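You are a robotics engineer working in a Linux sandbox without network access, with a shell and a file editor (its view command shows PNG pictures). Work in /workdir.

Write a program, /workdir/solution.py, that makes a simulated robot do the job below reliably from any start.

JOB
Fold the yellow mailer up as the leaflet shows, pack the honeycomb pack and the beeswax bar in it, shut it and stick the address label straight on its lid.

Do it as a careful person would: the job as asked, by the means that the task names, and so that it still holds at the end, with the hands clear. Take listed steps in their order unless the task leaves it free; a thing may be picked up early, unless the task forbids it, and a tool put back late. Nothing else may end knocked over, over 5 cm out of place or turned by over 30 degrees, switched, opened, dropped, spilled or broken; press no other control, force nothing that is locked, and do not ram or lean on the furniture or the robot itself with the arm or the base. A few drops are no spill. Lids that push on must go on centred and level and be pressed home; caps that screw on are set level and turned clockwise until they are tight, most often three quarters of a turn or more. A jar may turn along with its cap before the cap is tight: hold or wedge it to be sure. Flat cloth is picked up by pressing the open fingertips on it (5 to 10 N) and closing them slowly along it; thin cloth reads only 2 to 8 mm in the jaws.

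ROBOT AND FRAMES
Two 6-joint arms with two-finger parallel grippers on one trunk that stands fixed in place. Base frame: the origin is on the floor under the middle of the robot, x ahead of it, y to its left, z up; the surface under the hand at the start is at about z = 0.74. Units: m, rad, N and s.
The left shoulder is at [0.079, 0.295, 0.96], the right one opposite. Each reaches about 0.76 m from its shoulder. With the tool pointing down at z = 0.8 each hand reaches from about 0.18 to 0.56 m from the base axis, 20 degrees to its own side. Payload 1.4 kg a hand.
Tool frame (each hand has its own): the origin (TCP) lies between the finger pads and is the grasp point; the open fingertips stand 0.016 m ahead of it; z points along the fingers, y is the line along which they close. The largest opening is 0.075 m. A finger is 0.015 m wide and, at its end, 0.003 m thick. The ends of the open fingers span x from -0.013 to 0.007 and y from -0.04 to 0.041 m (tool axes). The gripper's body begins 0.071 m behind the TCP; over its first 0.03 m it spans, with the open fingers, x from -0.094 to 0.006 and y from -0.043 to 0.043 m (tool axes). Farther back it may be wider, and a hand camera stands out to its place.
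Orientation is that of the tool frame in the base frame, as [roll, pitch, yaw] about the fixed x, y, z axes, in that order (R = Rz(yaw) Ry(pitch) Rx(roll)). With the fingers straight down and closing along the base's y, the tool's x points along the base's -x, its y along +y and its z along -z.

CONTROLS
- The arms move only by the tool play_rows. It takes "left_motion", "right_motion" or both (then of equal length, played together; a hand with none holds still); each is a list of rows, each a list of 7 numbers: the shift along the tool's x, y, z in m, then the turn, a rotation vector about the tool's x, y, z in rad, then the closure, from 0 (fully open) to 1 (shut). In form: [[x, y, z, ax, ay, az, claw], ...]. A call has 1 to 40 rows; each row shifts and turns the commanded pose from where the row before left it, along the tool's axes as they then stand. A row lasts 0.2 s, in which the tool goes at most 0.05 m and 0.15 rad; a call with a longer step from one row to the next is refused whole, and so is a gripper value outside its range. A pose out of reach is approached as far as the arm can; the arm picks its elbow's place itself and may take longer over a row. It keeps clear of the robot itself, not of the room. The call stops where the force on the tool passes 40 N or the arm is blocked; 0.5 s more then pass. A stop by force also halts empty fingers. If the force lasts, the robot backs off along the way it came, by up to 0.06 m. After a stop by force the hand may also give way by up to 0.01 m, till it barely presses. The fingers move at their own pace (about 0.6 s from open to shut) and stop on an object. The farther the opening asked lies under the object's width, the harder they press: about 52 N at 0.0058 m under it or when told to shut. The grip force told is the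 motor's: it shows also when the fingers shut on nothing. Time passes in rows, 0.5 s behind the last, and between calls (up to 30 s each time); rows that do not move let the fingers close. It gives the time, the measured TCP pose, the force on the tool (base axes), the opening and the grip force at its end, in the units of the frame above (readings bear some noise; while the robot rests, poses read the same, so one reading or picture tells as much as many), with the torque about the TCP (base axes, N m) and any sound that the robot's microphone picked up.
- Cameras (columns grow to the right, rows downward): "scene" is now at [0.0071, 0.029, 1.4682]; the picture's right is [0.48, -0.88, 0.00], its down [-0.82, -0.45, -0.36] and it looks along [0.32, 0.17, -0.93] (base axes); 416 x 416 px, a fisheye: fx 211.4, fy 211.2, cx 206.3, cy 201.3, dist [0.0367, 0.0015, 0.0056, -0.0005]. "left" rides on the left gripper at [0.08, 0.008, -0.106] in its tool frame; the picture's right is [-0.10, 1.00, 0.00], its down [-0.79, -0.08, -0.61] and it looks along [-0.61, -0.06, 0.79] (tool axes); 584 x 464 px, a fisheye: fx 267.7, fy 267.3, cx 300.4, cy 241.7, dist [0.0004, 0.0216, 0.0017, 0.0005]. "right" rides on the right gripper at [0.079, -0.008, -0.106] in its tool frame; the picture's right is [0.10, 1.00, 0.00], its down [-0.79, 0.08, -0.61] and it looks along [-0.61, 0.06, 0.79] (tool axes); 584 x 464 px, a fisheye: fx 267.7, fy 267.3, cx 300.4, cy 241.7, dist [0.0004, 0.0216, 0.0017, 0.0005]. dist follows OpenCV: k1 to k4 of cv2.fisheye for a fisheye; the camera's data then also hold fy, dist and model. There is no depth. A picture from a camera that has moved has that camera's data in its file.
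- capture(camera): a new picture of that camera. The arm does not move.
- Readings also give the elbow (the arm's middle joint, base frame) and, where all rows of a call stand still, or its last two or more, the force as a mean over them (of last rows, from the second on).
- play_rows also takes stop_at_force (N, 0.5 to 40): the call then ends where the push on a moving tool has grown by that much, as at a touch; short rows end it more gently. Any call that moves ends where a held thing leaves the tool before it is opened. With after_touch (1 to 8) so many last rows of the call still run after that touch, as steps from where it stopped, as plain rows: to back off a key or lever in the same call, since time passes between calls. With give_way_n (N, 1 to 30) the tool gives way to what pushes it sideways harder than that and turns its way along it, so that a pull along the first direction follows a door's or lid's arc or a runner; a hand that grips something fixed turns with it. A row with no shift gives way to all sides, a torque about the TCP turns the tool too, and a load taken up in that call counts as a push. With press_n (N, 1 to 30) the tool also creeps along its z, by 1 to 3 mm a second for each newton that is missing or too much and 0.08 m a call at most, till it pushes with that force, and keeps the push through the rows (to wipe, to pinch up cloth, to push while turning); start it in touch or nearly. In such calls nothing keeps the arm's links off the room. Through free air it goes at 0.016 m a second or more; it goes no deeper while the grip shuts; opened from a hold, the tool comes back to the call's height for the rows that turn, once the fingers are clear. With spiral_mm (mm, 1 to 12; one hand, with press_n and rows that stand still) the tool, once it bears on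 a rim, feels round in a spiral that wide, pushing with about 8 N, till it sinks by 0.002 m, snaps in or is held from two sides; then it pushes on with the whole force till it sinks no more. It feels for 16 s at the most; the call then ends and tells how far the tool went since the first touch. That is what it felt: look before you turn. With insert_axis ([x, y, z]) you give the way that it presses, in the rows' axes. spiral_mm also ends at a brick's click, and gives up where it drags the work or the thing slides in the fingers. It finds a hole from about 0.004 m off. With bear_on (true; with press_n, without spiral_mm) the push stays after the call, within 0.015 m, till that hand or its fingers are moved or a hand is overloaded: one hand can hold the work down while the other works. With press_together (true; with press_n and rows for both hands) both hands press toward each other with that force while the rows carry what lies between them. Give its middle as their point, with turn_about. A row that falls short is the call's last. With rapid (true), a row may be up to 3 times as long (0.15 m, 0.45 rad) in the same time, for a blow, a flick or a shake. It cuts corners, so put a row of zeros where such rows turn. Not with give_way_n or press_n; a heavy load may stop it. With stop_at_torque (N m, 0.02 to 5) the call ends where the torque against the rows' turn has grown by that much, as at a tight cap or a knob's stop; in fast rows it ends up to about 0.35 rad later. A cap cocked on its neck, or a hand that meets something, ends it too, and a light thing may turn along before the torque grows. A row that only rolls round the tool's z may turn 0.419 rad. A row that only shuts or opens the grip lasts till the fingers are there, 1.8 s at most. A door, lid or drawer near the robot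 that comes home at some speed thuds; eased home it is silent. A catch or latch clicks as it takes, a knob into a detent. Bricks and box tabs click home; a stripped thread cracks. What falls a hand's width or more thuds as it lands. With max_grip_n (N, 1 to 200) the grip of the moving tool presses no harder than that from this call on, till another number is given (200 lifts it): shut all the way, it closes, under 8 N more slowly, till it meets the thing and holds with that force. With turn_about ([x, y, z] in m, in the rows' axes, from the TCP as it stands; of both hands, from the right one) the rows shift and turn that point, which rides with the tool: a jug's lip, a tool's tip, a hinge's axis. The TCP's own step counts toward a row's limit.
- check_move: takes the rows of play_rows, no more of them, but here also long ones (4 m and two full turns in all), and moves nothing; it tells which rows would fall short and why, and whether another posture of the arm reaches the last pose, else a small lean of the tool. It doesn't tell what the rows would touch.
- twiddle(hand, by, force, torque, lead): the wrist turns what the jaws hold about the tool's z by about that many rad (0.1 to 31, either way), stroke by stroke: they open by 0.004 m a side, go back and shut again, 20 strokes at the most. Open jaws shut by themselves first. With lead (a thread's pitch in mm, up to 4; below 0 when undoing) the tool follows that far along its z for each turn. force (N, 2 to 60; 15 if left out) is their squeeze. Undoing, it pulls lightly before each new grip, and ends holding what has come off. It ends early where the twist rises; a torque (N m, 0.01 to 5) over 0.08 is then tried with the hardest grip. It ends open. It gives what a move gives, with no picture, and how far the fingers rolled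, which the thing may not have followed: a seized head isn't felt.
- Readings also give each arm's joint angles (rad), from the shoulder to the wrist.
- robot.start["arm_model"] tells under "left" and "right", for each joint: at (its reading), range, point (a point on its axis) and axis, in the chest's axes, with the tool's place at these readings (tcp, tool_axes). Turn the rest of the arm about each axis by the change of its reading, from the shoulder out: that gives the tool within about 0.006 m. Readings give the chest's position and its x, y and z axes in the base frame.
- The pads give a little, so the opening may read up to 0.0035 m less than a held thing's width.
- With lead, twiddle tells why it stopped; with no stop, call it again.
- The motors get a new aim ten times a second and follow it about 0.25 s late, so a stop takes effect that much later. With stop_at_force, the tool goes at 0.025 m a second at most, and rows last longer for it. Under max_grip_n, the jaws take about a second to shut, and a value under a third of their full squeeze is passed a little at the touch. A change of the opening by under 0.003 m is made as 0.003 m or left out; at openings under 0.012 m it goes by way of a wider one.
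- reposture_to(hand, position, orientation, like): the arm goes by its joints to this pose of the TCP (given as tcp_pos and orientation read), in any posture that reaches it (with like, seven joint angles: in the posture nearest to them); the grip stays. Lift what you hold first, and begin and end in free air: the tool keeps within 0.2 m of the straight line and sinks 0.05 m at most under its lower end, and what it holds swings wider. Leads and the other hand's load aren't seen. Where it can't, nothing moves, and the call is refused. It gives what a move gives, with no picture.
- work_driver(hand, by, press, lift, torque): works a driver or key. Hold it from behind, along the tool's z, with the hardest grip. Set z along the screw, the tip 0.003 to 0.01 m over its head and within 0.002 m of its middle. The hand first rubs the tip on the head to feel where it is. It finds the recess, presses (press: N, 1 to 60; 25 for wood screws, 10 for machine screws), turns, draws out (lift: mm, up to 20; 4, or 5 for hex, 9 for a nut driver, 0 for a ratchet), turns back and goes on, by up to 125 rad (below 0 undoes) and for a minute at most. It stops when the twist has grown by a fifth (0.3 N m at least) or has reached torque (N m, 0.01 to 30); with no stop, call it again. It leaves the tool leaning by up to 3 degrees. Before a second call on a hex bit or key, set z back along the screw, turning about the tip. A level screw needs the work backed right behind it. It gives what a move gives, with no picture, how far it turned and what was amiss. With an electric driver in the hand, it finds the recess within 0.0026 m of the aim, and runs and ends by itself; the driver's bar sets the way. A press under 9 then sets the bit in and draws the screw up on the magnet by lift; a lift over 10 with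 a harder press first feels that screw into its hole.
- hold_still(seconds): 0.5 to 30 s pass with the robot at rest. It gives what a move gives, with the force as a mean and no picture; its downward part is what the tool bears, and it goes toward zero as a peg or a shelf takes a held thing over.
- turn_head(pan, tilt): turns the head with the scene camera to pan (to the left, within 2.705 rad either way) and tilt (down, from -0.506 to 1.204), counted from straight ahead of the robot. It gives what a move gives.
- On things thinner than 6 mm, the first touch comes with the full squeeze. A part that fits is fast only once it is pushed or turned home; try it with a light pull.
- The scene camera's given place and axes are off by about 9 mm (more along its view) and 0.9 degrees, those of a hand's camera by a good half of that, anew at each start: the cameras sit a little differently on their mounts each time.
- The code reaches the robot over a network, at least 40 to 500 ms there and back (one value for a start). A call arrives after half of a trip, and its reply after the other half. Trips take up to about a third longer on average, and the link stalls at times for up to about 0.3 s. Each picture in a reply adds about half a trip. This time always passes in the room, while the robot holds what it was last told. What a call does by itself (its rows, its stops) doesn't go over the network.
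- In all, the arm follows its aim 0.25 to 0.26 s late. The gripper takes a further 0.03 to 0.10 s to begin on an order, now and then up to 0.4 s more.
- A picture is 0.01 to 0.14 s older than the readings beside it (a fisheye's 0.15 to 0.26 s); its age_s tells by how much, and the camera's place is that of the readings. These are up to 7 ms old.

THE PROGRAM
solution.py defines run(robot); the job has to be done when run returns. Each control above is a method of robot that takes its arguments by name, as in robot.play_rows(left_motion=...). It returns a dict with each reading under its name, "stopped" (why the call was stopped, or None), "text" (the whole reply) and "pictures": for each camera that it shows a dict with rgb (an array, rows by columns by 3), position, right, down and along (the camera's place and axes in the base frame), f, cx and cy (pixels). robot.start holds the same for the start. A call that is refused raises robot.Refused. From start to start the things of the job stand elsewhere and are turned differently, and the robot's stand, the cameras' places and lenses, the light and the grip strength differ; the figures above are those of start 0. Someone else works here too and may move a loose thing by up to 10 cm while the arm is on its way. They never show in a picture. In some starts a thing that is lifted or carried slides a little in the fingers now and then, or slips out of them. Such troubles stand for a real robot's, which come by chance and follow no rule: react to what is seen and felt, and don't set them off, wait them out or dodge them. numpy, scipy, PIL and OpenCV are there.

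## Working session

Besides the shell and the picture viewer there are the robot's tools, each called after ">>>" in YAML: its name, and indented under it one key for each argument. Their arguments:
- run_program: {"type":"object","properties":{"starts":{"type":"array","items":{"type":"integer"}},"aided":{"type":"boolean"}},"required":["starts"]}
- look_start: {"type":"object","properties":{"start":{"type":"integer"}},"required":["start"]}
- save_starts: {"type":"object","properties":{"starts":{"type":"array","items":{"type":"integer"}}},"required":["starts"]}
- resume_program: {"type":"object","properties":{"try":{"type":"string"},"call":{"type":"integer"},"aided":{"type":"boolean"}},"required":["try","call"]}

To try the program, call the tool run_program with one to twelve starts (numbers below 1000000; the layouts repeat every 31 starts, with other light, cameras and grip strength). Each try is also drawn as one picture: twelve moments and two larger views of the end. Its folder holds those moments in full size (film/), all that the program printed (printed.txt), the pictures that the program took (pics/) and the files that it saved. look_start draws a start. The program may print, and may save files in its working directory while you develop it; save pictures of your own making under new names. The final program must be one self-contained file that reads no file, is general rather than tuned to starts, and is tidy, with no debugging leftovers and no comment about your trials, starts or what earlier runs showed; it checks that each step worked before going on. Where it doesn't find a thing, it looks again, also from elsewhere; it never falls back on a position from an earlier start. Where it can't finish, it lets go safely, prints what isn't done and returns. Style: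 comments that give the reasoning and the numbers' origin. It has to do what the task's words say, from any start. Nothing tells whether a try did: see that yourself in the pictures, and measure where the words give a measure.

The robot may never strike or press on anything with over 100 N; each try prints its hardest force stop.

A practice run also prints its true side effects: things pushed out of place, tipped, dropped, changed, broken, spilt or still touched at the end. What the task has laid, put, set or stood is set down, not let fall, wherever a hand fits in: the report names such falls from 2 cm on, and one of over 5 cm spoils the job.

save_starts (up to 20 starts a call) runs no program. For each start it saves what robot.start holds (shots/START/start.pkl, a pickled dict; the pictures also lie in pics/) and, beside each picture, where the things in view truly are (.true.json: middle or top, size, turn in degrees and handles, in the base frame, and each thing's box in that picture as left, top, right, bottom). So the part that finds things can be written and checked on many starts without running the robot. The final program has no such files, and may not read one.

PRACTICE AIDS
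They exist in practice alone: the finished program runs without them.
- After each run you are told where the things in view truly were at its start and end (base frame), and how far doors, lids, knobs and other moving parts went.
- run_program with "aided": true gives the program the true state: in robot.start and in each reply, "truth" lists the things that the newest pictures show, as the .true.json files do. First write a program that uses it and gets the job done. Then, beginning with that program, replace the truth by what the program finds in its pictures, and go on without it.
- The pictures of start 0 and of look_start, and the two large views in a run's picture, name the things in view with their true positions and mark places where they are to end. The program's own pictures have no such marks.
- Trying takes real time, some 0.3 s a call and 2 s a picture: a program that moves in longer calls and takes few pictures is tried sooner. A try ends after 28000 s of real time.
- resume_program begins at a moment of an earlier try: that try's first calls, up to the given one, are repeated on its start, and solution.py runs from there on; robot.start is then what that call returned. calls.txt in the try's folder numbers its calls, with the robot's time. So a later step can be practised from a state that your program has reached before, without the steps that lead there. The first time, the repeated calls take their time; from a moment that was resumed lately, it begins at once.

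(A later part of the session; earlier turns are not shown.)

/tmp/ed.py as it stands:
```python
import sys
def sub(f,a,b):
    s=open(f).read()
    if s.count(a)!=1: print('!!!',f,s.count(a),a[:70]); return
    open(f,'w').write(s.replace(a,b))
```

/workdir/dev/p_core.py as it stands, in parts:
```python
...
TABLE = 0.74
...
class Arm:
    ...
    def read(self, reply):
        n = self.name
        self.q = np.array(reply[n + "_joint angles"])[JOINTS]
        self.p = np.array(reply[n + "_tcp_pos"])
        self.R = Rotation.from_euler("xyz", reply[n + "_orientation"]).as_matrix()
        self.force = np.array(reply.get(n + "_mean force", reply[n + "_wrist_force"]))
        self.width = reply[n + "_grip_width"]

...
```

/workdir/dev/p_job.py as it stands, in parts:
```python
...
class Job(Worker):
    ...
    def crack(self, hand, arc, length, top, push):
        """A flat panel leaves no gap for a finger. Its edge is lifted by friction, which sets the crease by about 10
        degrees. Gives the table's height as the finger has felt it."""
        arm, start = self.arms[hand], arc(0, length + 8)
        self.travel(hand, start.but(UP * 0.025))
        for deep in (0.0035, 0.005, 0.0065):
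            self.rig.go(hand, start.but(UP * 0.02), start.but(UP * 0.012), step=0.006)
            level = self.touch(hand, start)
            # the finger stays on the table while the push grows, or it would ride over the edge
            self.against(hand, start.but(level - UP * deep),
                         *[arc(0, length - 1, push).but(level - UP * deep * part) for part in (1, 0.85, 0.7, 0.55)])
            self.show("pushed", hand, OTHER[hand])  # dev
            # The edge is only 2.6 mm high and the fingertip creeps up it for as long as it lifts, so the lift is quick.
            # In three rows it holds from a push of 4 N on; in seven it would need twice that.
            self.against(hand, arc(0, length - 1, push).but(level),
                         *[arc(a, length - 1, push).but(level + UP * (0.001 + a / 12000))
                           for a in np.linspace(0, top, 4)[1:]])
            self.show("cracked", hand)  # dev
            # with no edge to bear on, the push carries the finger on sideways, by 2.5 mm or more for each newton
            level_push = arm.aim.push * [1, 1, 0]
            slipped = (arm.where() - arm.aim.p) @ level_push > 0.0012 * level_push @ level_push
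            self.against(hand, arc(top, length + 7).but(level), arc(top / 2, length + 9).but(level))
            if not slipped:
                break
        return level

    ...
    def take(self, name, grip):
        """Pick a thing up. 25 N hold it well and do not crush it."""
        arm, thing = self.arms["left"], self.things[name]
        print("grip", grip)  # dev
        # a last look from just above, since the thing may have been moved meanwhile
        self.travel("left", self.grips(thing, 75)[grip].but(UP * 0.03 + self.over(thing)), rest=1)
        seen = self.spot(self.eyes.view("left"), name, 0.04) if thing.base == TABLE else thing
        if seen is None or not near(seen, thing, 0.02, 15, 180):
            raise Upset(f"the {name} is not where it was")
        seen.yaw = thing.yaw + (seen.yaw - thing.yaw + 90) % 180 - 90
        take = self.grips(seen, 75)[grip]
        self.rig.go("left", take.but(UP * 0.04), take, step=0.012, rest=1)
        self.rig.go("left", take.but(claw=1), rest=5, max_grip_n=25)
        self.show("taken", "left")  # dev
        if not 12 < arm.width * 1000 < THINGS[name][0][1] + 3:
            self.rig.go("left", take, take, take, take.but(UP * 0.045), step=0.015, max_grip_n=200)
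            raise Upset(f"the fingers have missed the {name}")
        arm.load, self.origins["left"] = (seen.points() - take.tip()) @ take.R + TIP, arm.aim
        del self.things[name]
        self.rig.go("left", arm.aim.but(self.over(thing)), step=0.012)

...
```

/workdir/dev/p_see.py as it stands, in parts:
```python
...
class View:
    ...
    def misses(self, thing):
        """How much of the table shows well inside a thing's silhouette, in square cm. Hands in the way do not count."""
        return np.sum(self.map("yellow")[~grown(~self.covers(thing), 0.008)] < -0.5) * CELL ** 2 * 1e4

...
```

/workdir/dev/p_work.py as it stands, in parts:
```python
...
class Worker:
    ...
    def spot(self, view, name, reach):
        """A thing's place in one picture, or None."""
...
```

```bash
cd /workdir/dev; cat p_see.py; cat p_run.py
```

```text
# ======== Seeing

# A raster over the table, on which pictures and shapes are compared: rows run along x, columns along y.
CELL = 0.0025
CORNER = np.array([0.05, -0.85])
RASTER = np.stack(np.meshgrid(np.arange(400), np.arange(680), indexing="ij"), -1) * CELL + CORNER


def cells(xy):
    """Column and row of places on the table."""
    return ((xy - CORNER) / CELL)[..., ::-1]


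def fill(shapes):
    """The cells inside some convex shapes, each given by points on the table."""
    mask = np.zeros(RASTER.shape[:2], np.uint8)
    for shape in shapes:
        cv2.fillConvexPoly(mask, cv2.convexHull(np.int32(cells(shape[:, :2]) * 16)), 1, shift=4)
    return mask > 0


def distance(mask):
    """How far each cell is from the nearest marked one."""
    return np.minimum(cv2.distanceTransform(np.uint8(~mask), cv2.DIST_L2, 5) * CELL, 9)


def grown(mask, by):
    return distance(mask) <= by


def warmth(rgb):
    """Red against blue, nearly free of the brightness. The 30 keeps dark grain from counting as a colour."""
    return (rgb[..., 0] - rgb[..., 2]) / (rgb.sum(-1) + 30)


class View:
    """A picture and the true place of its camera. Things are found by their outlines against the blue table."""

    def __init__(self, picture, p, R):
        self.lens, self.p, self.R = picture, p, R
        rgb = cv2.GaussianBlur(picture["rgb"].astype(np.float32), (0, 0), 0.7)
        # The bluest pixels are the table's; giving it one colour takes the camera's cast and brightness out.
        # The warmth is then -0.13 for the table, -0.05 to 0 for grey and white, and 0.22 for yellow.
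        warm = warmth(rgb)
        rgb *= [105, 130, 160] / np.median(rgb[warm < np.percentile(warm, 2) + 0.03], axis=0)
        warm, light = warmth(rgb), rgb.mean(-1)
        # Only white is bright in all three colours.
        # A closing takes out the label's print, which would pass for its edge.
        disc = cv2.getStructuringElement(cv2.MORPH_ELLIPSE, (7, 7))
        self.warm, self.paper = warm, cv2.morphologyEx(rgb.min(-1), cv2.MORPH_CLOSE, disc)
        table, yellow = (warm < -0.085) & (light < 190), warm > 0.1
        kinds = {"yellow": (yellow, table),
                 "pale": (~table & (light > 105), table),
                 "dark": (~table & ~yellow & (light < 125), table),
                 "white": (self.paper > 165, self.paper < 155)}
        # 1 where a pixel has the colour of that kind of thing, -1 where it has that of its background
        self.signs = {kind: np.float32(inside) - outside for kind, (inside, outside) in kinds.items()}
        # Inside the box all is yellow, but the goods are some 40 levels brighter than the shade right beside them.
        self.signs["bright"] = np.clip((light - cv2.GaussianBlur(light, (0, 0), 3.5)) / 15, -1, 1)
        self.maps = {}

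    def project(self, points):
        """Columns and rows of some points, by OpenCV's fisheye model."""
        d = (points - self.p) @ self.R
        r = np.hypot(d[..., 0], d[..., 1]) + 1e-9
        angle = np.arctan2(r, d[..., 2])
        scale = angle * np.polyval([*self.lens["dist"][::-1], 1], angle ** 2) / r
        return d[..., :2] * scale[..., None] * [self.lens["f"], self.lens["fy"]] + [self.lens["cx"], self.lens["cy"]]

    def shadow(self, points):
        """Where the rays through some points meet the table."""
        d = points - self.p
        return self.p[:2] + d[..., :2] * (TABLE - self.p[2]) / np.minimum(d[..., 2:], -0.01)

    def pixels(self, image, uv):
        return cv2.remap(image, np.float32(uv), None, cv2.INTER_LINEAR)

    def map(self, kind):
        """The signs of a kind of colour, as seen on the table's raster."""
        if kind not in self.maps:
            self.maps[kind] = self.pixels(self.signs[kind],
                                          self.project(np.dstack([RASTER, np.full(RASTER.shape[:2], TABLE)])))
        return self.maps[kind]

    def covers(self, *things):
        """The cells of the raster that some things hide from this camera."""
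        return fill(self.shadow(body) for thing in things for body in thing.bodies())

    def agreement(self, box):
        """The area of yellow less that of the table within the mailer's silhouette, in square cm."""
        return self.map("yellow")[self.covers(box)].sum() * CELL ** 2 * 1e4

    def misses(self, thing):
        """How much of the table shows well inside a thing's silhouette, in square cm. Hands in the way do not count."""
        return np.sum(self.map("yellow")[~grown(~self.covers(thing), 0.008)] < -0.5) * CELL ** 2 * 1e4

    def match(self, thing, kind, reach, turns, blind=False, instead=-1):
        """Slide and turn a thing's silhouette to where it is filled and has background all round: the thing there, and
        a score up to 1. The blind cells count as background instead (-1), or not at all (0)."""
        pad = int(reach / CELL)
        signs = np.pad(np.where(blind, np.float32(instead), self.map(kind)), pad)
        best = (-1, thing)
        for turn in turns:
            inside = self.covers(thing.at(thing.x, thing.y, thing.yaw + turn))
            if not inside.any():
                continue
            near = grown(inside, thing.margin)
            col, row, width, height = cv2.boundingRect(np.uint8(near))
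            ring = near & ~inside
            template = (inside / inside.sum() - ring / ring.sum())[row:row + height, col:col + width]
            scores = cv2.matchTemplate(signs[row:row + height + 2 * pad, col:col + width + 2 * pad],
                                       np.float32(template / 2), cv2.TM_CCORR)
            _, score, _, (dy, dx) = cv2.minMaxLoc(scores)
            if score > best[0]:
                best = (score, thing.at(thing.x + (dx - pad) * CELL, thing.y + (dy - pad) * CELL, thing.yaw + turn))
        return best[1], best[0]

    def outline(self, bodies):
        """Points on the silhouette of some convex bodies,
        as mixtures of their corners, and the outward normals in the picture."""
        corners = np.vstack(bodies)
        flat, uv = self.shadow(corners), self.project(corners)
        firsts = np.cumsum([0] + [len(body) for body in bodies])
        hulls = [a + cv2.convexHull(np.float32(flat[a:b] * 1000), returnPoints=False)[:, 0]
                 for a, b in zip(firsts, firsts[1:])]
        tail, head = np.concatenate(hulls), np.concatenate([np.roll(hull, -1) for hull in hulls])
        side = (flat[head] - flat[tail]) @ [[0, -1], [1, 0]]
        side /= np.linalg.norm(side, axis=1, keepdims=True) + 1e-12
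        counts = np.minimum(np.linalg.norm(uv[head] - uv[tail], axis=1) // 3, 30).astype(int)
        edge = np.repeat(np.arange(len(tail)), counts)
        mix = np.zeros((len(edge), len(corners)))
        mix[range(len(edge)), head[edge]] = along = np.concatenate([(np.arange(n) + 0.5) / max(n, 1) for n in counts])
        mix[range(len(edge)), tail[edge]] = 1 - along
        points = mix @ corners
        # a point counts where no other body lies within three pixels of it
        pixel = np.linalg.norm(points - self.p, axis=1, keepdims=True) / self.lens["f"]
        beyond = self.shadow(points) + side[edge] * 3 * pixel
        outside = beyond @ side.T > np.sum(flat[tail] * side, 1)
        free = np.logical_or.reduceat(outside, np.cumsum([0] + [len(hull) for hull in hulls[:-1]]), axis=1).all(1)
        at = self.project(points)
        normal = (self.project(points + 1e-3 * (corners[head] - corners[tail])[edge]) - at) @ [[0, 1], [-1, 0]]
        return mix[free], at[free], (normal / np.linalg.norm(normal, axis=1, keepdims=True))[free]

    def edges(self, at, normal, kind, radius):
        """Along each normal, how far off the step from the thing's colour to its background lies,
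        and whether there is one."""
        steps = np.arange(-radius - 3, radius + 3.1, 0.5)
        uv = at[:, None] + steps[:, None] * normal[:, None]
        # shade and shadows change the warmth little; only the white label is better told by its brightness
        value, sign = self.pixels(self.paper if kind == "white" else self.warm, uv), self.pixels(self.signs[kind], uv)
        slope = (value[:, 4:-8] - value[:, 8:-4]) * (1 - 0.5 * np.abs(steps[6:-6]) / radius)
        slope *= (sign[:, 1:-11] > 0.5) & (sign[:, 11:-1] < -0.5)
        k = slope.argmax(1)
        window = value[np.arange(len(k))[:, None], k[:, None] + np.arange(13)]
        # the edge lies where a sharp step would hold the same amount of the thing's colour
        share = (window - window[:, -1:]) / np.maximum(window[:, :1] - window[:, -1:], 1e-6)
        return steps[k] + (np.clip(share, 0, 1).sum(1) - 0.5) / 2, slope.max(1) > 0

    def fit(self, make, spread, kind, radii):
        """Fit the bodies make(x) to the picture, with x expected about 0 within spread. Gives x, its information
        matrix, and the part of the outline that was found where the fit puts it."""
        spread = np.r_[spread, 0.5]
        x, H, found = np.zeros(len(spread)), np.eye(len(spread)), 0.0
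        for radius in radii:
            mix, at, normal = self.outline(make(x[:-1] * spread[:-1]))
            if len(at) == 0:
                break
            off, seen = self.edges(at, normal, kind, radius)
            # the last unknown is a bias in pixels, by which blur and shading move all edges outward
            J = [np.sum((self.project(mix @ np.vstack(make(((x + dx) * spread)[:-1]))) - at) * normal, 1) / 0.01
                 for dx in np.eye(len(x))[:-1] * 0.01]
            J = np.c_[np.transpose(J), np.full(len(at), spread[-1])][seen]
            off, step = off[seen] - x[-1] * spread[-1], np.zeros(len(x))
            # edges that lie far off the fit count less and less, since they belong to something else
            for scale in np.geomspace(radius, max(radius / 6, 0.6), 6):
                weight = 1 / (1 + ((off - J @ step) / scale) ** 2) ** 2
                H = J.T @ (J * weight[:, None]) + np.eye(len(x))
                step = np.linalg.solve(H, J.T @ (off * weight) - x)
            x, found = x + step, np.sum(np.abs(off - J @ step) < 1.5) / len(at)
        return (x * spread)[:-1], np.linalg.inv((np.linalg.inv(H) * np.outer(spread, spread))[:-1, :-1]), found

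    def refine(self, thing, kind, loose=None, radii=(5, 3, 2)):
        """The thing's place by its edges.
        loose: the creases that are fitted too, with the doubt about each in degrees."""
        loose = loose or {}
        moved = lambda x: thing.at(thing.x + x[0], thing.y + x[1], thing.yaw + x[2],
                                   **{n: thing.angles[n] + d for n, d in zip(loose, x[3:])})
        x, _, found = self.fit(lambda x: moved(x).bodies(), [0.01, 0.01, 8, *loose.values()], kind, radii)
        return moved(x), found


class Eyes:
    """Takes pictures, and learns from the flat blank where the cameras and the hands truly are."""

    # The errors to expect, from the few degrees and millimetres by which the readings are said to be off. Of an arm:
    # joint offsets, turn and shift of its foot, turn and shift of its camera. Of the head's camera: turn and shift.
    ARM = np.repeat([0.03, 0.02, 0.003, 0.008, 0.004], [6, 3, 3, 3, 3])
    HEAD = np.array([0.012, 0.012, 0.012, 0.006, 0.006, 0.009])
    # what that leaves unexplained in one picture: sag and play of the joints
    PLAY = np.repeat([0.002, 0.0007], 3)

    def __init__(self, rig):
        self.rig = rig
        self.head = np.zeros(6)
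        self.blanks, self.sights = [], []

    def place(self, camera, picture, q, err):
        """The camera's true place and axes, for given errors."""
        p = np.array(picture["position"])
        R = Rotation.from_matrix(np.c_[picture["right"], picture["down"], picture["along"]]).as_matrix()
        if camera == "scene":
            return p + R @ err[3:], R @ rot(err[:3])
        arm = self.rig.arms[camera]
        (p0, R0), (p1, R1) = arm.chain(q)[:2], arm.true_chain(q, err)[:2]
        return p1 + R1 @ (R0.T @ (p - p0) + err[15:]), R1 @ rot(err[12:15]) @ R0.T @ R

    def view(self, camera="scene"):
        """A new picture."""
        picture, arm = self.rig.robot.capture(camera=camera)["pictures"][camera], self.rig.arms.get(camera)
        q = arm.exact_q() if arm else None
        view = View(picture, *self.place(camera, picture, q, arm.err if arm else self.head))
        view.source = (camera, picture, q)
        return view

    def sight(self, view):
        """Note where a camera stands as told by the newest blank's outline, if enough of that is seen."""
        blank = self.blanks[-1]
        seen, _ = view.match(blank, "yellow", 0.04, range(-9, 10, 3))
        bodies = seen.bodies()
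        # to turn and shift the camera is to move the blank the other way
        x, H, found = view.fit(lambda x: [(body - view.p - x[3:]) @ rot(x[:3]) + view.p for body in bodies],
                               np.repeat([0.04, 0.012], 3), "yellow", (20, 12, 7, 4, 2, 2))
        if found > 0.3:
            weights = np.linalg.cholesky(np.linalg.inv(np.linalg.inv(H) * 4 + np.diag(self.PLAY ** 2))).T
            self.sights.append((view.source, len(self.blanks) - 1, seen, view.p + x[3:], rot(x[:3]) @ view.R, weights))

    def calibrate(self):
        """The errors of both arms and the head's camera, and the blank's places, that explain all sights best."""
        spread = np.r_[self.ARM, self.ARM, self.HEAD, [0.03, 0.03, 3] * len(self.blanks)]
        start = np.r_[np.zeros(42), np.ravel([(b.x, b.y, b.yaw) for b in self.blanks])]

        def misfit(x):
            v = start + x * spread
            errors, out = dict(left=v[:18], right=v[18:36], scene=v[36:42]), [x]
            for (camera, picture, q), k, seen, p, R, weights in self.sights:
                blank = Box(*v[42 + 3 * k:45 + 3 * k])
                p1, R1 = self.place(camera, picture, q, errors[camera])
                out.append(weights @ np.r_[rotvec(seen.R @ blank.R.T @ R1 @ R.T), seen.p(*blank.local(p1)) - p])
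            return np.concatenate(out)

        # the problem is nearly linear, so one Jacobian serves; reweighting keeps a bad sight from pulling
        x = (np.r_[self.rig.arms["left"].err, self.rig.arms["right"].err, self.head, start[42:]] - start) / spread
        off = misfit(x)
        J = np.transpose([(misfit(x + dx) - off) / 0.01 for dx in np.eye(len(x)) * 0.01])
        for turn in range(8):
            weight = np.r_[np.ones(len(x)),
                           np.repeat(1 / (1 + np.mean(off[len(x):].reshape(-1, 6) ** 2, 1) * (turn > 1) / 4), 6)]
            x = x - np.linalg.solve(J.T @ (J * weight[:, None]), J.T @ (off * weight))
            off = misfit(x)
        v = start + x * spread
        self.rig.arms["left"].err, self.rig.arms["right"].err, self.head = v[:18], v[18:36], v[36:42]
        self.blanks = [Box(*pose) for pose in v[42:].reshape(-1, 3)]
        self.res = off[len(v):].reshape(-1, 6)  # dev


def run(robot):
    job = Job(robot)
    steps = job.steps()
    for k, (_, step) in enumerate(steps):
        try:
            step()
        except Exception as trouble:
            # whatever has gone wrong, the hands must not be left holding or pushing anything
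            print(f"Stopped: {trouble}. Not done: {'; '.join(name for name, _ in steps[k:])}.")
            job.give_up()
            return
    print("The mailer is folded, packed, shut and labelled.")
```

```bash
cd /workdir/dev; ls -t | head -20; ls -t /tmp/*.py | head; ls ../runs/079_start2005; ls ../runs/079_start2005/pics | tail -8; tail -30 ../runs/079_start2005/printed.txt | cut -c1-200
```

```text
v.png
p_job.py
x_exp.py
mk.py
p_work.py
p_plan.py
p_see.py
p_box.py
p_core.py
old
p_run.py
x_dev.py
lg.sh
t_pin.py
t_self.py
wrap.py
final.py
t_pack2.py
t_pack.py
t_recurl.py
/tmp/before.py
/tmp/tidy.py
/tmp/t4.py
/tmp/t3.py
/tmp/t2.py
/tmp/t1.py
/tmp/ed2.py
/tmp/e68b.py
/tmp/e68.py
/tmp/e5.py
calls.txt
film
film.png
log.txt
pics
plan.pkl
printed.txt
rec.pkl
solution.py
state_bring.pkl
state_find.pkl
views.pkl
100_left.json
100_left.png
103_scene.json
103_scene.png
105_left.json
105_left.png
108_scene.json
108_scene.png
```

```bash
cd /workdir/dev; cat x_dev.py | head -150; cat p_core.py | sed -n 1,120p
```

```text
import time, pickle, os, base64, io, zlib, traceback
np.set_printoptions(precision=1, suppress=True, linewidth=170)
_log=open('log.txt','w')
def print(*a):
    _log.write(' '.join(str(x) for x in a)+'\n'); _log.flush()
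def pname(n):
    n=n[14:]
    return {'front wall':'front','back wall':'back','tuck flap':'tuck'}.get(n) or n.replace('lid wing','wing').replace('wall top','top').replace(' wall','')
def short(n): return n if ' ' not in n else n[0].upper()+''.join(w[0] for w in n.split()[1:])
n4=1
class Dev:
    gauge=(0j,1+0j); things={}; first=0; true=None; shown={}; rec=[]; calls=0; job=None; extra=''
def read_truth(reply):
    T=reply.get('truth')
    if not T: return
    if Dev.true is None: Dev.true=Box(0,0,0)
    T=[dict(t) for t in T]
    for t in T:
        for k in('centre','pivot'):
            if k in t: c=Dev.gauge[0]+Dev.gauge[1]*complex(*t[k][:2]); t[k]=[round(float(c.real),3+(n4)),round(float(c.imag),3+n4),t[k][2]]
        if 'yaw' in t: t['yaw']=round(float(t['yaw']+np.degrees(np.angle(Dev.gauge[1]))),1)
    B=Dev.true; P=[];Q=[]
    for t in T:
        if t['name']=='yellow mailer': B.x,B.y=t['centre'][:2]; B.yaw=t['yaw']; B.tilt=t['tilt']; P.append((0,0)); Q.append(t['centre'][:2])
        elif 'now' in t: B.angles[pname(t['name'])]=t['now']
        else:
            for n in THINGS:
                if t['name'].endswith(n) and 'centre' in t:
                    o=Dev.things.get(n); Dev.things[n]=t
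                    if o and n!='label' and Dev.job and n in Dev.job.things and np.linalg.norm(np.subtract(o['centre'],t['centre']))>0.012: print('  MOVED',n,o['centre'],o['yaw'],'->',t['centre'],t['yaw'],t['tilt'])
    fr=B.frames()
    for t in T:
        if 'now' in t:
            n=pname(t['name']); R,o=fr[n]; a=PANELS[n][1]
            if n in('front','back','lid','tuck') or n.split()[1] in('outer','top','inner'): P.append((R@[*a,0]+o)[:2]/1000); Q.append(t['pivot'][:2])
    if len(P)>=4:
        P=np.array(P)@[1,1j];Q=np.array(Q)@[1,1j]; r=np.sum((Q-Q.mean())*np.conj(P-P.mean())); r/=abs(r); o=Q.mean()-r*P.mean()
        B.x,B.y,B.yaw=o.real,o.imag,np.degrees(np.angle(r))
def snap(job,q,w):
    b=Dev.true or job.box
    if b: Dev.rec.append(dict(q=q,w=w,box=(b.x,b.y,b.yaw,dict(b.angles)),tag=job.tag))
class Spy:
    def __init__(s,r): s.r=r; s.start=r.start; s.Refused=r.Refused
    def __getattr__(s,n):
        def f(**k):
            o=getattr(s.r,n)(**k); Dev.calls+=1; read_truth(o)
            for l in o['text'].split('\n'):
                if any(w in l for w in('sound','heard','click','thud','slip','left the')): print('  >>',l[:200])
            if Dev.job and n!='capture':
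                for q,w in o.get('trace',[({h:np.array(o[h+'_joint angles'])[JOINTS] for h in HANDS},{h:o[h+'_grip_width'] for h in HANDS})]): snap(Dev.job,q,w)
            return o
        return f
def show(job,tag,*hands):
    B=Dev.true
    if B is None: return
    o=[f'{len(Dev.rec)-1} {tag}']; M=job.box
    for h in hands:
        a=job.arms[h]; o.append(f"{h[0]}:{M.local(a.where())} lag{M.R.T@(a.where()-a.aim.p)*1000} F{M.R.T@a.force}"+(f" w{a.width*1000:.1f} g{job.rig.reply[h+'_finger_force']:.0f}" if job.rig.reply[h+'_finger_force']>1 else ''))
    d=M.local(B.p(0,0,0)); dy=(B.yaw-M.yaw+180)%360-180
    if np.hypot(*d[:2])>1.5 or abs(dy)>0.7: o.append(f'M({d[0]:.0f},{d[1]:.0f},{dy:.0f})')
    if getattr(B,'tilt',0): o.append(f'tilt{B.tilt}')
    for n,v in B.angles.items():
        if abs(v-Dev.shown.get(n,0))>=1.5: o.append(f'{short(n)}={v:.0f}'); Dev.shown[n]=v
    print(*o)
def spoil(job,side):
    job.spoilt=getattr(job,'spoilt',{}); n=job.spoilt[side]=job.spoilt.get(side,0)+1
    hit=SPOIL and n<=3 and kind(job)%2==0 and side=='left'
    if hit: print('Trying a spoilt lock')
    return hit
SPOIL=False
kind=lambda job:round(job.rig.robot.start['left_tcp_pos'][0]*1e4)%4
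_on_ear=Job.on_ear
def on_ear(job,side,back,pitch,opening):
    if 0 and SPOIL and kind(job)==2 and back>81: back,pitch=81,pitch-(back-81)
    return _on_ear(job,side,back,pitch,opening)
Job.on_ear=on_ear
Job.spoil=spoil
def force_slide(job):
    if SPOIL and 'x' not in job.stations:
        f=job.stations['flat'];s=(-1)**(kind(job)//2);job.stations['x']=f.at(f.x+0.03*s,f.y+0.05,f.yaw+10*s);print('Trying a displaced box');job.slide('x')
def first_rim(job):
    if SPOIL and kind(job)%2 and not hasattr(job,'rimmed'):
        job.rimmed=1;job.rims=[[86.5,90.5,102.5,98.5,94.5],[106.5,102.5,90.5,98.5,94.5]][kind(job)//2];print('Trying bad rims');return 5
    return 0
Job.force_slide=force_slide;Job.first_rim=first_rim
Job.show=show; Job.tag=''
def misses(rig,paths):
    for hand in paths:
        a=rig.arms[hand]
        if a.miss>0.002: print("out of reach",a.name,np.round(a.aim.p*1000),round(a.miss,4),np.degrees(a.q_goal))
        a.miss=0.0
Rig.misses=misses
def planned(job,view):
    print("stations",[(round(b.x,3),round(b.y,3)) for b in job.stations.values()])
    pickle.dump(dict(lens=view.lens,p=view.p,R=view.R,box=(job.box.x,job.box.y,job.box.yaw),things={n:(t.x,t.y,t.yaw,t.size,t.base) for n,t in job.things.items()}),open('plan.pkl','wb'))
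Job.planned=planned
wrap=lambda a,m=360:(a+m/2)%m-m/2
def seen(job,view,box,found,gains):
    if len(gains)>1: print('  states',np.round(np.array(gains)-gains[0]+5))
    B=Dev.true
    if B is None: print('  look',round(box.x*1000),round(box.y*1000),round(box.yaw,1),f'found{found:.2f}'); return
    e=B.local(box.p(0,0,0)); m=job.box.local(B.p(0,0,0))
    print(f'  look ({B.x*1000:.0f},{B.y*1000:.0f},{B.yaw:.0f}) err({e[0]:.1f},{e[1]:.1f},{wrap(box.yaw-B.yaw):.1f}) found{found:.2f} moved({m[0]:.0f},{m[1]:.0f},{wrap(B.yaw-job.box.yaw):.0f})',
          *[f'{short(n)}{box.angles[n]:.0f}/{B.angles[n]:.0f}' for n in PANELS if abs(box.angles[n]-B.angles[n])>8])
    Dev.views.append(dict(tag=job.tag,lens={k:v for k,v in view.lens.items()},p=view.p,R=view.R,true=(B.x,B.y,B.yaw,dict(B.angles)),belief=(job.box.x,job.box.y,job.box.yaw,dict(job.box.angles)),q={h:(a.q,a.width) for h,a in job.arms.items()}))
def spotted(job,view,name,thing,score,found):
    t=Dev.things.get(name)
    print(f'  spot {view.source[0]} {name} ({thing.x*1000:.0f},{thing.y*1000:.0f},{thing.yaw:.0f}) score{score:.2f} found{found:.2f}',
          f"err({(thing.x-t['centre'][0])*1000:.1f},{(thing.y-t['centre'][1])*1000:.1f},{wrap(thing.yaw-t['yaw'],180):.1f})" if t else '')
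def measured(job,view,bodies,held,found):
    t=Dev.things.get('label')
    print('  held',held,f'found{found:.2f}',bodies[0].mean(0)*1000,t and (t['centre'],t['yaw'],t['tilt']))
Job.likelies=lambda job,name,a,b:name in GOODS and b[1]>a[1]-0.05 and b[1]>0.33 and print(f'  lies {name} {a[1]:.2f} {b[1]:.2f}')
Job.seen=seen;Job.spotted=spotted;Job.measured=measured;Dev.views=[]
_cal=Job.calibrate
def calibrate(job,count):
    _cal(job,count);B=Dev.true;print('  cal',len(job.eyes.sights),'res',np.sqrt(np.mean(job.eyes.res**2)).round(2),'worst',np.sqrt(np.mean(job.eyes.res**2,1)).max().round(2))
    if B:
        r=np.exp(1j*np.radians(job.box.yaw-B.yaw));o=complex(job.box.x,job.box.y)-r*complex(B.x,B.y);print('  gauge',round((job.box.x-B.x)*1000,1),round((job.box.y-B.y)*1000,1),round(wrap(job.box.yaw-B.yaw),1))
        Dev.gauge=(o+r*Dev.gauge[0],r*Dev.gauge[1]);Dev.things={};job.rig.wait(0.5)
Job.calibrate=calibrate
class Saver(pickle.Pickler):
    def persistent_id(s,o):
        if isinstance(o,Spy): return 'robot'
        if isinstance(o,type) and globals().get(o.__name__) is o and o.__module__==Job.__module__: return o.__name__
        if isinstance(o,np.ndarray) and o.ndim==3 and o.dtype==np.uint8: return 'None'
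        if isinstance(o,View): return 'None'
class Loader(pickle.Unpickler):
    def persistent_load(s,n): return s.robot if n=='robot' else globals().get(n)
def save_state(job,name):
    f=io.BytesIO(); Saver(f).dump(dict(gauge=Dev.gauge,true=Dev.true,things=Dev.things,shown=Dev.shown,job=job))
    pickle.dump(dict(calls=Dev.calls,data=zlib.compress(f.getvalue())),open(f'state_{name}.pkl','wb'))
EXPECT=dict(rbe=['right back ear'],lbe=['left back ear'],lfe=['left front ear'],rfe=['right front ear'],front=['front'],lr=['left inner'],rr=['right inner'],wings=['right wing','left wing'])
def run(robot):
    global RUN
    t0=time.time(); robot=Spy(robot)
    if STATE and robot.start['time']>0:
        RUN,st=STATE[min(STATE,key=lambda t:abs(t-robot.start['time']))]; st=pickle.loads(base64.b64decode(st)); L=Loader(io.BytesIO(zlib.decompress(st['data']))); L.robot=robot; d=L.load()
        Dev.gauge=d.get('gauge',Dev.gauge); Dev.first=Dev.calls=st['calls']; Dev.true,Dev.things,Dev.shown,job=d['true'],d['things'],d['shown'],d['job']
    else: job=Job(robot)
    Dev.job=job
    try:
        for name,(_,f) in zip(NAMES,job.steps()):
            if name not in RUN: continue
            save_state(job,name); job.tag=name; print('==',name,job.rig.reply['time'],Dev.calls,round(time.time()-t0)); f(); job.show('done')
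            if Dev.true and name in EXPECT:
                bad=[(k,Dev.true.angles[k]) for k in EXPECT[name] if Dev.true.angles[k]<70]
                if bad: print('FAILED',bad); break
        else: print('== DONE',job.rig.reply['time'],Dev.calls,round(time.time()-t0))
"""Fold a flat mailer into a box, pack two goods in it, shut it and stick a label on its lid.

The parts of this file, in order: the arms; the mailer's shape; seeing; room on the table; what all steps need; the
steps. Places are in metres in the base frame, and in mm in the axes of the mailer or of a thing. Turns and folds are in
degrees.
"""
import contextlib
import itertools
import re
from functools import partial

import cv2
import numpy as np
from scipy.spatial import ConvexHull, cKDTree
from scipy.spatial.transform import Rotation
from scipy.stats import qmc

HANDS = ("left", "right")
# the height of the table's top, as given with the job
TABLE = 0.74
X, Y, UP = np.eye(3)


class Upset(Exception):
    """A step has gone wrong in a way that a fresh look and another try may mend."""


class Unfinished(Exception):
    """The job cannot go on."""


def unit(v):
    v = np.asarray(v, float)
    return v / np.linalg.norm(v)


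def rot(v):
    """Rotation matrix of a rotation vector (Rodrigues)."""
    return cv2.Rodrigues(np.asarray(v, float))[0]


def rotvec(R):
    return Rotation.from_matrix(R).as_rotvec()


def rx(deg):
    return rot([np.radians(deg), 0, 0])


def rz(deg):
    return rot([0, 0, np.radians(deg)])


def cross(a, b):
    """For single vectors this is much faster than np.cross, and time passes while the program computes."""
    return np.array([a[1] * b[2] - a[2] * b[1], a[2] * b[0] - a[0] * b[2], a[0] * b[1] - a[1] * b[0]])


def skin(corners, spacing):
    """Points all over the convex hull of some corners, about spacing apart."""
    corners, points = np.array(corners, float), []
    for a, b, c in corners[ConvexHull(corners).simplices]:
        n = int(max(np.linalg.norm(b - a), np.linalg.norm(c - a), np.linalg.norm(c - b)) / spacing) + 1
        points += [a + (b - a) * i / n + (c - a) * j / n for i in range(n + 1) for j in range(n + 1 - i)]
    points = np.array(points)
    return points[np.unique(np.round(points / spacing), axis=0, return_index=True)[1]]


def block(xs, ys, zs):
    """The points of a grid; with two values each, the corners of a block."""
    return np.array([[x, y, z] for x in xs for y in ys for z in zs], float)


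def tube(a, b, radius, rings):
    """Points on a cylinder from a to b."""
    u = unit(cross(b - a, [0.3, 0.5, 0.8]))
    v = cross(unit(b - a), u)
    turn = np.arange(10)[:, None] * np.pi / 5
    return (np.linspace(a, b, rings)[:, None] + radius * (np.cos(turn) * u + np.sin(turn) * v)).reshape(-1, 3)


# ======== The arms

# the tool's axes with the fingers straight down, and the fingertips' place in the tool frame
DOWN = np.diag([-1.0, 1.0, -1.0])
TIP = np.array([0.0, 0.0, 0.016])
# Seven angles are read for six joints; the third never changes.
JOINTS = [0, 1, 3, 4, 5, 6]
# The joints are springs, in N m a radian: this is how far each one lags behind its order under a known push.
STIFFNESS = np.array([250, 300, 250, 12, 12, 9.0])
# The hand's shape in tool axes. A finger is a triangular blade: straight on the camera's side, sloping by 45 degrees on
# the other, 3 mm thick at its end. Behind it come the gripper's body, its motor and the camera on a stalk.
BLADE = np.r_[skin(np.r_[block((6, -6), (0, 3), (16,)), block((6,), (0, 22), (-55,)),
                         block((-60,), (0, 24), (-35, -55))], 6),
              skin(np.r_[block((6,), (0, 22), (-55, -71)), block((-60,), (0, 24), (-35,)),
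                         block((-100,), (0, 28), (-45, -71))], 10)] / 1000
PALM = np.r_[skin(block((-94, 6), (-43, 43), (-101, -71)), 12),
             tube(np.array([-44, 0, -101]), np.array([-44, 0, -200]), 33, 7),
             tube(np.array([-10, 0, -100]), np.array([80, 0, -122]), 12, 8),
             skin(block((68, 98), (-22, 22), (-136, -104)), 10)] / 1000


class Arm:
    """One arm's kinematics, as read and as it truly stands."""

    # points on what the hand carries, in tool axes
    load = np.zeros((0, 3))

    def __init__(self, name, start):
        m = start["arm_model"][name]
        self.name = name
        chest = np.array(start["chest position"])
        self.at = np.array(m["at"])[JOINTS]
        self.range = np.array(m["range"])[JOINTS]
        self.point = np.array(m["point"])[JOINTS] + chest
        self.axis = np.array([unit(m["axis"][j]) for j in JOINTS])
        self.tcp = np.array(m["tcp"]) + chest
        self.tool = Rotation.from_matrix(np.array(m["tool_axes"]).T).as_matrix()
        # errors: 6 joint offsets, foot turn and shift, camera mount turn and shift
        self.err = np.zeros(18)
```

```bash
cd /workdir/dev; tail -60 ../runs/079_start2005/log.txt | cut -c1-220; sed -n 120,373p p_core.py
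```

```text
  look (432,-84,-102) err(0.1,-0.1,0.1) found0.92 moved(-0,0,-0)
  spot scene bar (253,31,44) score0.65 found0.81 err(0.0,0.8,0.2)
grip (40, 1)
lag 2.0
  spot left bar (254,35,40) score0.61 found0.13 err(1.0,4.6,-4.4)
Trying again: the bar is not where it was
lag 2.0
  look (432,-84,-102) err(0.0,-0.1,0.1) found0.93 moved(-0,0,-0)
  spot scene bar (253,31,44) score0.64 found0.88 err(0.1,0.8,0.2)
grip (40, 1)
lag 3.2
  spot left bar (241,24,43) score0.60 found0.20 err(-11.9,-6.1,-0.7)
Trying again: the bar is not where it was
lag 1.5
  look (432,-84,-102) err(0.1,-0.1,0.1) found0.92 moved(-0,0,-0)
  spot scene bar (253,31,44) score0.64 found0.88 err(-0.0,0.8,0.4)
grip (40, 1)
lag 2.0
  spot left bar (252,35,43) score0.63 found0.18 err(-0.9,4.3,-0.5)
Trying again: the bar is not where it was
lag 1.2
  look (432,-84,-102) err(0.1,-0.1,0.1) found0.93 moved(-0,0,-0)
  spot scene bar (253,32,43) score0.64 found0.81 err(0.1,0.9,-0.7)
grip (40, 1)
lag 1.9
  spot left bar (243,26,43) score0.62 found0.23 err(-9.9,-4.6,-0.5)
Trying again: the bar is not where it was
lag 2.7
  look (432,-84,-102) err(0.1,-0.2,0.1) found0.92 moved(-0,0,-0)
  spot scene bar (253,31,44) score0.65 found0.88 err(-0.0,0.8,-0.1)
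grip (40, 1)
lag 3.5
  spot left bar (243,26,44) score0.63 found0.19 err(-9.7,-4.3,-0.4)
Trying again: the bar is not where it was
lag 2.1
  look (432,-84,-102) err(0.1,-0.1,0.1) found0.92 moved(-0,0,-0)
  spot scene bar (253,31,44) score0.65 found0.88 err(0.1,0.8,-0.0)
grip (40, 1)
lag 3.7
  spot left bar (243,26,43) score0.62 found0.24 err(-9.8,-4.3,-0.7)
Trying again: the bar is not where it was
lag 0.9
  look (432,-84,-102) err(0.0,-0.2,0.1) found0.92 moved(-0,0,-0)
  spot scene bar (253,31,44) score0.65 found0.81 err(0.1,0.8,0.1)
grip (40, 1)
lag 4.1
  spot left bar (254,35,40) score0.61 found0.16 err(1.3,4.6,-4.3)
Trying again: the bar is not where it was
lag 1.4
  look (432,-84,-102) err(0.1,-0.1,0.1) found0.92 moved(-0,0,-0)
  spot scene bar (253,31,44) score0.65 found0.88 err(0.1,0.9,0.4)
grip (40, 1)
lag 2.8
  spot left bar (253,34,39) score0.61 found0.14 err(0.2,3.3,-4.5)
Trying again: the bar is not where it was
lag 1.6
  look (432,-84,-102) err(0.0,-0.2,0.1) found0.92 moved(-0,0,-0)
  spot scene bar (253,31,44) score0.64 found0.88 err(0.1,0.8,0.5)
FAILED Unfinished('the bar could not be moved')

        self.err = np.zeros(18)
        # how far ahead the hand has to stay at the height of the trunk's edge: the robot keeps 20 mm off that
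        self.limit = 0.156
        self.aim = None
        self.miss = 0.0  # dev
        self.read(start)
        self.sync()
        self.q_home = self.q

    def read(self, reply):
        n = self.name
        self.q = np.array(reply[n + "_joint angles"])[JOINTS]
        self.p = np.array(reply[n + "_tcp_pos"])
        self.R = Rotation.from_euler("xyz", reply[n + "_orientation"]).as_matrix()
        self.force = np.array(reply.get(n + "_mean force", reply[n + "_wrist_force"]))
        self.width = reply[n + "_grip_width"]

    def sync(self):
        """Take the place where the arm stands for the one that it was last sent to."""
        self.cmd = (self.p, self.R)
        self.aim = Aim(*self.pose(), self.aim.claw if self.aim else 0.0)
        self.q_goal = self.q

    def chain(self, q):
        """The tool's place and axes as they would be read, and each joint's axis and a point on it."""
        R, t = np.eye(3), np.zeros(3)
        axes, points = [], []
        for j in range(6):
            a, p = R @ self.axis[j], R @ self.point[j] + t
            axes.append(a)
            points.append(p)
            Q = rot(a * (q[j] - self.at[j]))
            R, t = Q @ R, Q @ (t - p) + p
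        return R @ self.tcp + t, R @ self.tool, np.array(axes), np.array(points)

    def true_chain(self, q, err=None):
        """The same with the arm's errors: where it truly stands."""
        err = self.err if err is None else err
        p, R, axes, points = self.chain(q + err[:6])
        F, foot = rot(err[6:9]), self.point[0]
        return F @ (p - foot) + foot + err[9:12], F @ R, axes @ F.T, (points - foot) @ F.T + foot + err[9:12]

    def exact_q(self):
        """Joint angles refined by the pose reading, which has more digits."""
        p, R, axes, points = self.chain(self.q)
        J = np.vstack([np.cross(axes, p - points).T, axes.T * 0.1])
        e = np.r_[self.p - p, rotvec(self.R @ R.T) * 0.1]
        return self.q + np.linalg.solve(J.T @ J + 1e-4 * np.eye(6), J.T @ e)

    def pose(self):
        """True place of the shut fingertips and the tool's axes."""
        p, R = self.true_chain(self.exact_q())[:2]
        return p + R @ TIP, R

    def solve(self, tip, R, q):
        """Joint angles for a true pose, and how far they miss it. Damped Newton steps; a radian counts as 0.2 m."""
        p = tip - R @ TIP
        for _ in range(40):
            pq, Rq, axes, points = self.true_chain(q)
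            e = np.r_[p - pq, rotvec(R @ Rq.T) * 0.2]
            miss = np.linalg.norm(e)
            if miss < 2e-5:
                break
            J = np.vstack([np.cross(axes, pq - points).T, axes.T * 0.2])
            step = np.linalg.solve(J.T @ J + 1e-5 * np.eye(6), J.T @ e)
            step *= min(1.0, 0.4 / np.abs(step).max())
            new = np.clip(q + step, self.range[:, 0] + 0.01, self.range[:, 1] - 0.01)
            if np.abs(new - q).max() < 1e-5:
                break
            q = new
        return q, miss

    def posture(self, aim):
        """The joint angles for an aim;
        None unless there is room to spare at the joints and the elbow is not yet straight."""
        # the fourth joint lies about 0.25 m behind the fingertips, which rules most poses out at once
        if np.linalg.norm(aim.tip() + aim.R @ [-0.044, 0, -0.256] - self.point[1]) > 0.55:
            return None
        q, miss = self.solve(aim.tip(), aim.R, self.q_home)
        points = self.chain(q)[3]
        spare = np.minimum(q - self.range[:, 0], self.range[:, 1] - q).min()
        bent = np.linalg.norm(points[3] - points[1]) < 0.497
        return q if miss < 1e-3 and spare > 0.08 and bent else None

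    def aim_at(self, q, claw):
        p, R = self.true_chain(q)[:2]
        return Aim(p + R @ TIP, R, claw)

    def shape(self, q, claw):
        """Points on the hand, the wrist and the forearm."""
        p, R, axes, at = self.true_chain(q)
        finger = BLADE + [0, 0.0375 * (1 - claw), 0]
        return np.r_[np.r_[finger, finger * [1, -1, 1], PALM, self.load] @ R.T + p,
                     tube(at[3] - 0.038 * axes[3], at[3] + 0.038 * axes[3], 0.033, 5),
                     tube(at[4] - 0.07 * axes[4], at[4] + 0.02 * axes[4], 0.03, 6),
                     tube(at[3], at[2] + 0.04 * UP, 0.03, 14)]

    def sweep(self, aims):
        """The arm's shape at each of some aims."""
        return np.vstack([self.shape(self.solve(aim.tip(), aim.R, self.q_home)[0], aim.claw) for aim in aims])

    def order(self, q, aim):
        """The pose to command for an aim that has these joint angles. To push, the soft joints are sent beyond it."""
        axes, points = self.true_chain(q)[2:]
        torques = np.cross(axes, aim.p - points) @ aim.push + axes @ aim.twist
        return self.chain(q + torques / STIFFNESS)[:2]

    def row(self, aim):
        """The row that takes the commanded pose to an aim."""
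        self.q_goal, miss = self.solve(aim.tip(), aim.R, self.q_goal)  # dev
        #final self.q_goal = self.solve(aim.tip(), aim.R, self.q_goal)[0]
        self.miss = max(self.miss, miss)  # dev
        (p, R), (p0, R0) = self.order(self.q_goal, aim), self.cmd
        shift, turn = R0.T @ (p - p0), rotvec(R0.T @ R)
        # a row that would be too long is cut to the limit of 0.05 m and 0.15 rad; the next one makes up for it
        part = 1 / max(1, np.linalg.norm(shift) / 0.0495, np.linalg.norm(turn) / 0.149)
        self.cmd, self.aim = (p0 + R0 @ shift * part, R0 @ rot(turn * part)), aim
        return [float(v) for v in np.r_[shift * part, turn * part, aim.claw]]

    def where(self):
        """True place of the tool point that the last aim was about."""
        tip, R = self.pose()
        return tip + R @ (self.aim.at - TIP)


class Aim:
    """Where a point of the tool (at) is to be, the tool's axes, the closure, and the force and torque to exert."""

    def __init__(self, p, R, claw, at=TIP, push=(0, 0, 0), twist=(0, 0, 0)):
        self.p, self.R, self.claw = np.asarray(p, float), R, float(claw)
        self.at, self.push, self.twist = np.asarray(at, float), np.asarray(push, float), np.asarray(twist, float)

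    def tip(self):
        return self.p + self.R @ (TIP - self.at)

    def but(self, shift=0.0, **changes):
        """A copy that is shifted or otherwise changed."""
        values = dict(p=self.p + shift, R=self.R, claw=self.claw, at=self.at, push=self.push, twist=self.twist)
        return Aim(**{**values, **changes})

    def turned(self, point, Q):
        return self.but(p=point + Q @ (self.p - point), R=Q @ self.R)

    def toward(self, other, t):
        """The aim at a part t of the way to another."""
        p = self.p + self.R @ (other.at - self.at)
        R = self.R @ rot(rotvec(self.R.T @ other.R) * t)
        return Aim(p + (other.p - p) * t, R, other.claw, other.at, self.push + (other.push - self.push) * t,
                   self.twist + (other.twist - self.twist) * t)


class Rig:
    """Both arms: turns aims into rows, and keeps the readings."""

    def __init__(self, robot):
        self.robot = robot
        self.reply, self.clicks, self.blocked = robot.start, 0, set()
        self.arms = {h: Arm(h, robot.start) for h in HANDS}

    def note(self, reply):
        self.reply = reply
        self.clicks += (reply.get("heard") or "").count("click")
        for arm in self.arms.values():
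            arm.read(reply)
        return reply

    def anchor(self, hand):
        """Rows are relative; an absolute order to stay put tells what the commanded pose is."""
        arm = self.arms[hand]
        p, R = arm.p, arm.R
        with contextlib.suppress(self.robot.Refused):
            self.note(self.robot.reposture_to(hand=hand, position=p.tolist(),
                                              orientation=Rotation.from_matrix(R).as_euler("xyz").tolist(),
                                              like=list(self.reply[hand + "_joint angles"])))
        arm.sync()
        arm.cmd = (p, R)

    def move(self, paths, step=0.035, turn=0.12, rest=0, tries=3, **options):
        """paths: {hand: [Aim, ...]}, equally long, with straight lines between. A row goes at most a step and a turn,
        and adds at most 3 N. rest: the number of still rows at the end."""
        steps = {hand: [] for hand in paths}
        for goals in zip(*paths.values()):
            starts = [(steps[hand] or [self.arms[hand].aim])[-1] for hand in paths]
            n = max(max(1, np.linalg.norm(b.tip() - a.tip()) / step, np.linalg.norm(rotvec(a.R.T @ b.R)) / turn,
                        np.linalg.norm(b.push - a.push) / 3) for a, b in zip(starts, goals))
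            for hand, a, b in zip(paths, starts, goals):
                steps[hand] += [a.toward(b, t) for t in np.linspace(0, 1, int(np.ceil(n - 1e-6)) + 1)[1:]]
        steps = {hand: aims + aims[-1:] * rest for hand, aims in steps.items()}
        count = len(steps[hand])
        for first in range(0, count, 40):
            rows = {hand + "_motion": [self.arms[hand].row(aim) for aim in aims[first:first + 40]]
                    for hand, aims in steps.items()}
            self.misses(paths)  # dev
            reply = self.note(self.robot.play_rows(**rows, **options))
            if reply["stopped"] or "out of reach" in reply["text"]:
                print("stopped:", reply["stopped"], [l for l in reply["text"].split("\n") if "out of reach" in l])  # dev
                # Unlike a row that falls short, a stop voids the commands of both arms,
                # so a hand that was holding has to bear on again.
                resting = {hand: [arm.aim] for hand, arm in self.arms.items() if hand not in paths and reply["stopped"]}
                for hand in (*paths, *resting):
                    self.anchor(hand)
                if resting and tries:
                    self.move(resting, tries=0)
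                short = re.search(r"out of reach.*?row (\d+)", reply["text"])
                row = re.search(r"row (\d+) \((\w+) hand", reply["stopped"] or "")
                lost = row and "left the tool" in reply["stopped"]
                if lost and len(self.arms[row[2]].load):
                    self.arms[row[2]].load = Arm.load
                    raise Upset("a thing has slipped out of the fingers")
                # Card that springs off a finger also counts as a thing lost, and a row that falls short ends the call.
                # The move then goes on; only a blocked moving hand is a reason to give it up.
                if reply["stopped"] and (not row or row[2] in paths and not lost):
                    self.blocked.update(paths)
                    raise Upset("a hand has met something in its way")
                done = first + (int(row[1]) - 1 if row else int(short[1]) if short else count)
                if done < count and not tries:
                    # the same choice of pose would fail again, so later choices keep farther off the trunk
                    for hand in paths:
                        self.arms[hand].limit += 0.008
                    raise Upset("a hand does not get there")
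                if done < count:
                    self.move({hand: aims[done:] for hand, aims in steps.items()}, step, turn, 0, tries - 1, **options)
                return

    def go(self, hand, *path, **options):
        self.move({hand: path}, **options)

    def wait(self, seconds):
        self.note(self.robot.hold_still(seconds=seconds))


def tool(jaws, camera, lean=0.0, pitch=0.0):
    """Tool axes: fingers down, closing along jaws, the camera on the given side; the tips are then swung
    away from the camera by pitch and toward jaws by lean (degrees)."""
    x = cross(UP, jaws)
    x = unit(x) * np.sign(x @ camera)
    R = np.c_[x, cross(-UP, x), -UP]
    return rot(cross(-UP, unit(jaws)) * np.radians(lean)) @ rot(cross(UP, x) * np.radians(pitch)) @ R


def fingertip(R, toward, opening):
    """The tool point at the gripping face's end, on the finger that lies toward this direction. It is the corner
    on the camera's side, which is lowest when the tips swing away from the camera."""
    return TIP + [0.006, np.sign(R[:, 1] @ toward) * opening / 2000, 0]


def corner(R):
    """The lowest corner of the shut fingertips."""
    return TIP + [0.006, -0.003 * np.sign(R[2, 1]), 0]


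def claw(opening):
    """The closure for an opening in mm, of 75 at the most."""
    return 1 - opening / 75
```

```bash
cd /workdir/dev; python3 - <<'E'
exec(open('/tmp/ed.py').read())
sub('p_job.py',"for deep in (0.0035, 0.005, 0.0065):","for deep in (0.0055, 0.007, 0.0085):")
sub('p_job.py','''        seen = self.spot(self.eyes.view("left"), name, 0.04) if thing.base == TABLE else thing
        if seen is None or''','''        seen = thing
        if thing.base == TABLE:
            # at the table's edge the outline is partly lost against the floor; it then has to fill its old silhouette
            view = self.eyes.view("left")
            seen = self.spot(view, name, 0.04) or (thing if view.misses(thing) < 1 else None)
        if seen is None or''')
E
cat mk.py; cat sm.sh; cat lg.sh; python3 mk.py find rr
```

```text
"""mk.py FROM TO [RUN:START:FROM:TO ...] : dev solution; fresh starts run stages FROM..TO, resumed tries run their own"""
import sys,re,glob,base64,pickle,os
os.chdir('/workdir/dev')
src=''.join(open(f).read() for f in('p_core.py','p_box.py','p_see.py','p_plan.py','p_work.py','p_job.py','x_dev.py')+(('x_exp.py',) if os.environ.get('EXP') else ()))
names=re.search(r"NAMES='(.*?)'",src)[1].split()
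span=lambda a,b:names[names.index(a):names.index(b)+1]
S={}
for arg in sys.argv[3:]:
    r,s,a,b=arg.split(':');d=f'/workdir/runs/{int(r):03d}_start{s}';raw=open(f'{d}/state_{a}.pkl','rb').read()
    t=float(re.search(rf'^== {a} (\S+)',open(d+'/log.txt').read(),re.M)[1]);S[t]=(span(a,b),base64.b64encode(raw).decode())
    print('resume',os.path.basename(d),'call',pickle.loads(raw)['calls'],'time',t)
open('../solution.py','w').write(src+f'\nRUN={span(*sys.argv[1:3])}\nSTATE={S!r}\n')
# sm.sh RUN : anomalies of all starts of a run, by stage
for d in /workdir/runs/$(printf %03d $1)_start*; do echo "--- ${d##*start}: $(awk '/^== /{s=$2; if(s=="DONE")print "DONE",$3; next} /RETRY|Trying|FAILED|tight|stopped|MOVED|nudged|out of reach|>> /{ if($0 !~ /heard: click(, click)*$/) print s":"$0}' $d/log.txt | sed -E 's/np.float64//g; s/ +/ /g; s/stopped: stopped in row [0-9]+//; s/\(the readings.*//; s/approached as far as the arm can//' | cut -c1-${W:-120} | uniq | tr '\n' ';')"; done
# compact log of a run: lg.sh RUN:START [from-stage [to-stage]] 
d=$(ls -d /workdir/runs/$(printf %03d ${1%%:*})_start${1##*:})
awk -v a="${2:-find}" -v b="${3:-zzz}" '/^== /{if(p&&s==b)exit; s=$2; if(s==a)p=1} p' $d/log.txt | grep -v "${X:-^lag\|^pitch\|^hold\| let \|located$}" | sed -E 's/([0-9])\.[0-9]? /\1 /g; s/([0-9])\.[0-9]?\]/\1]/g; s/\[ +/[/g; s/ +/ /g; s/ \]/]/g; s/ w0 g3[0-9]//g; s/np.float64//g' | cut -c1-${W:-190}
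```

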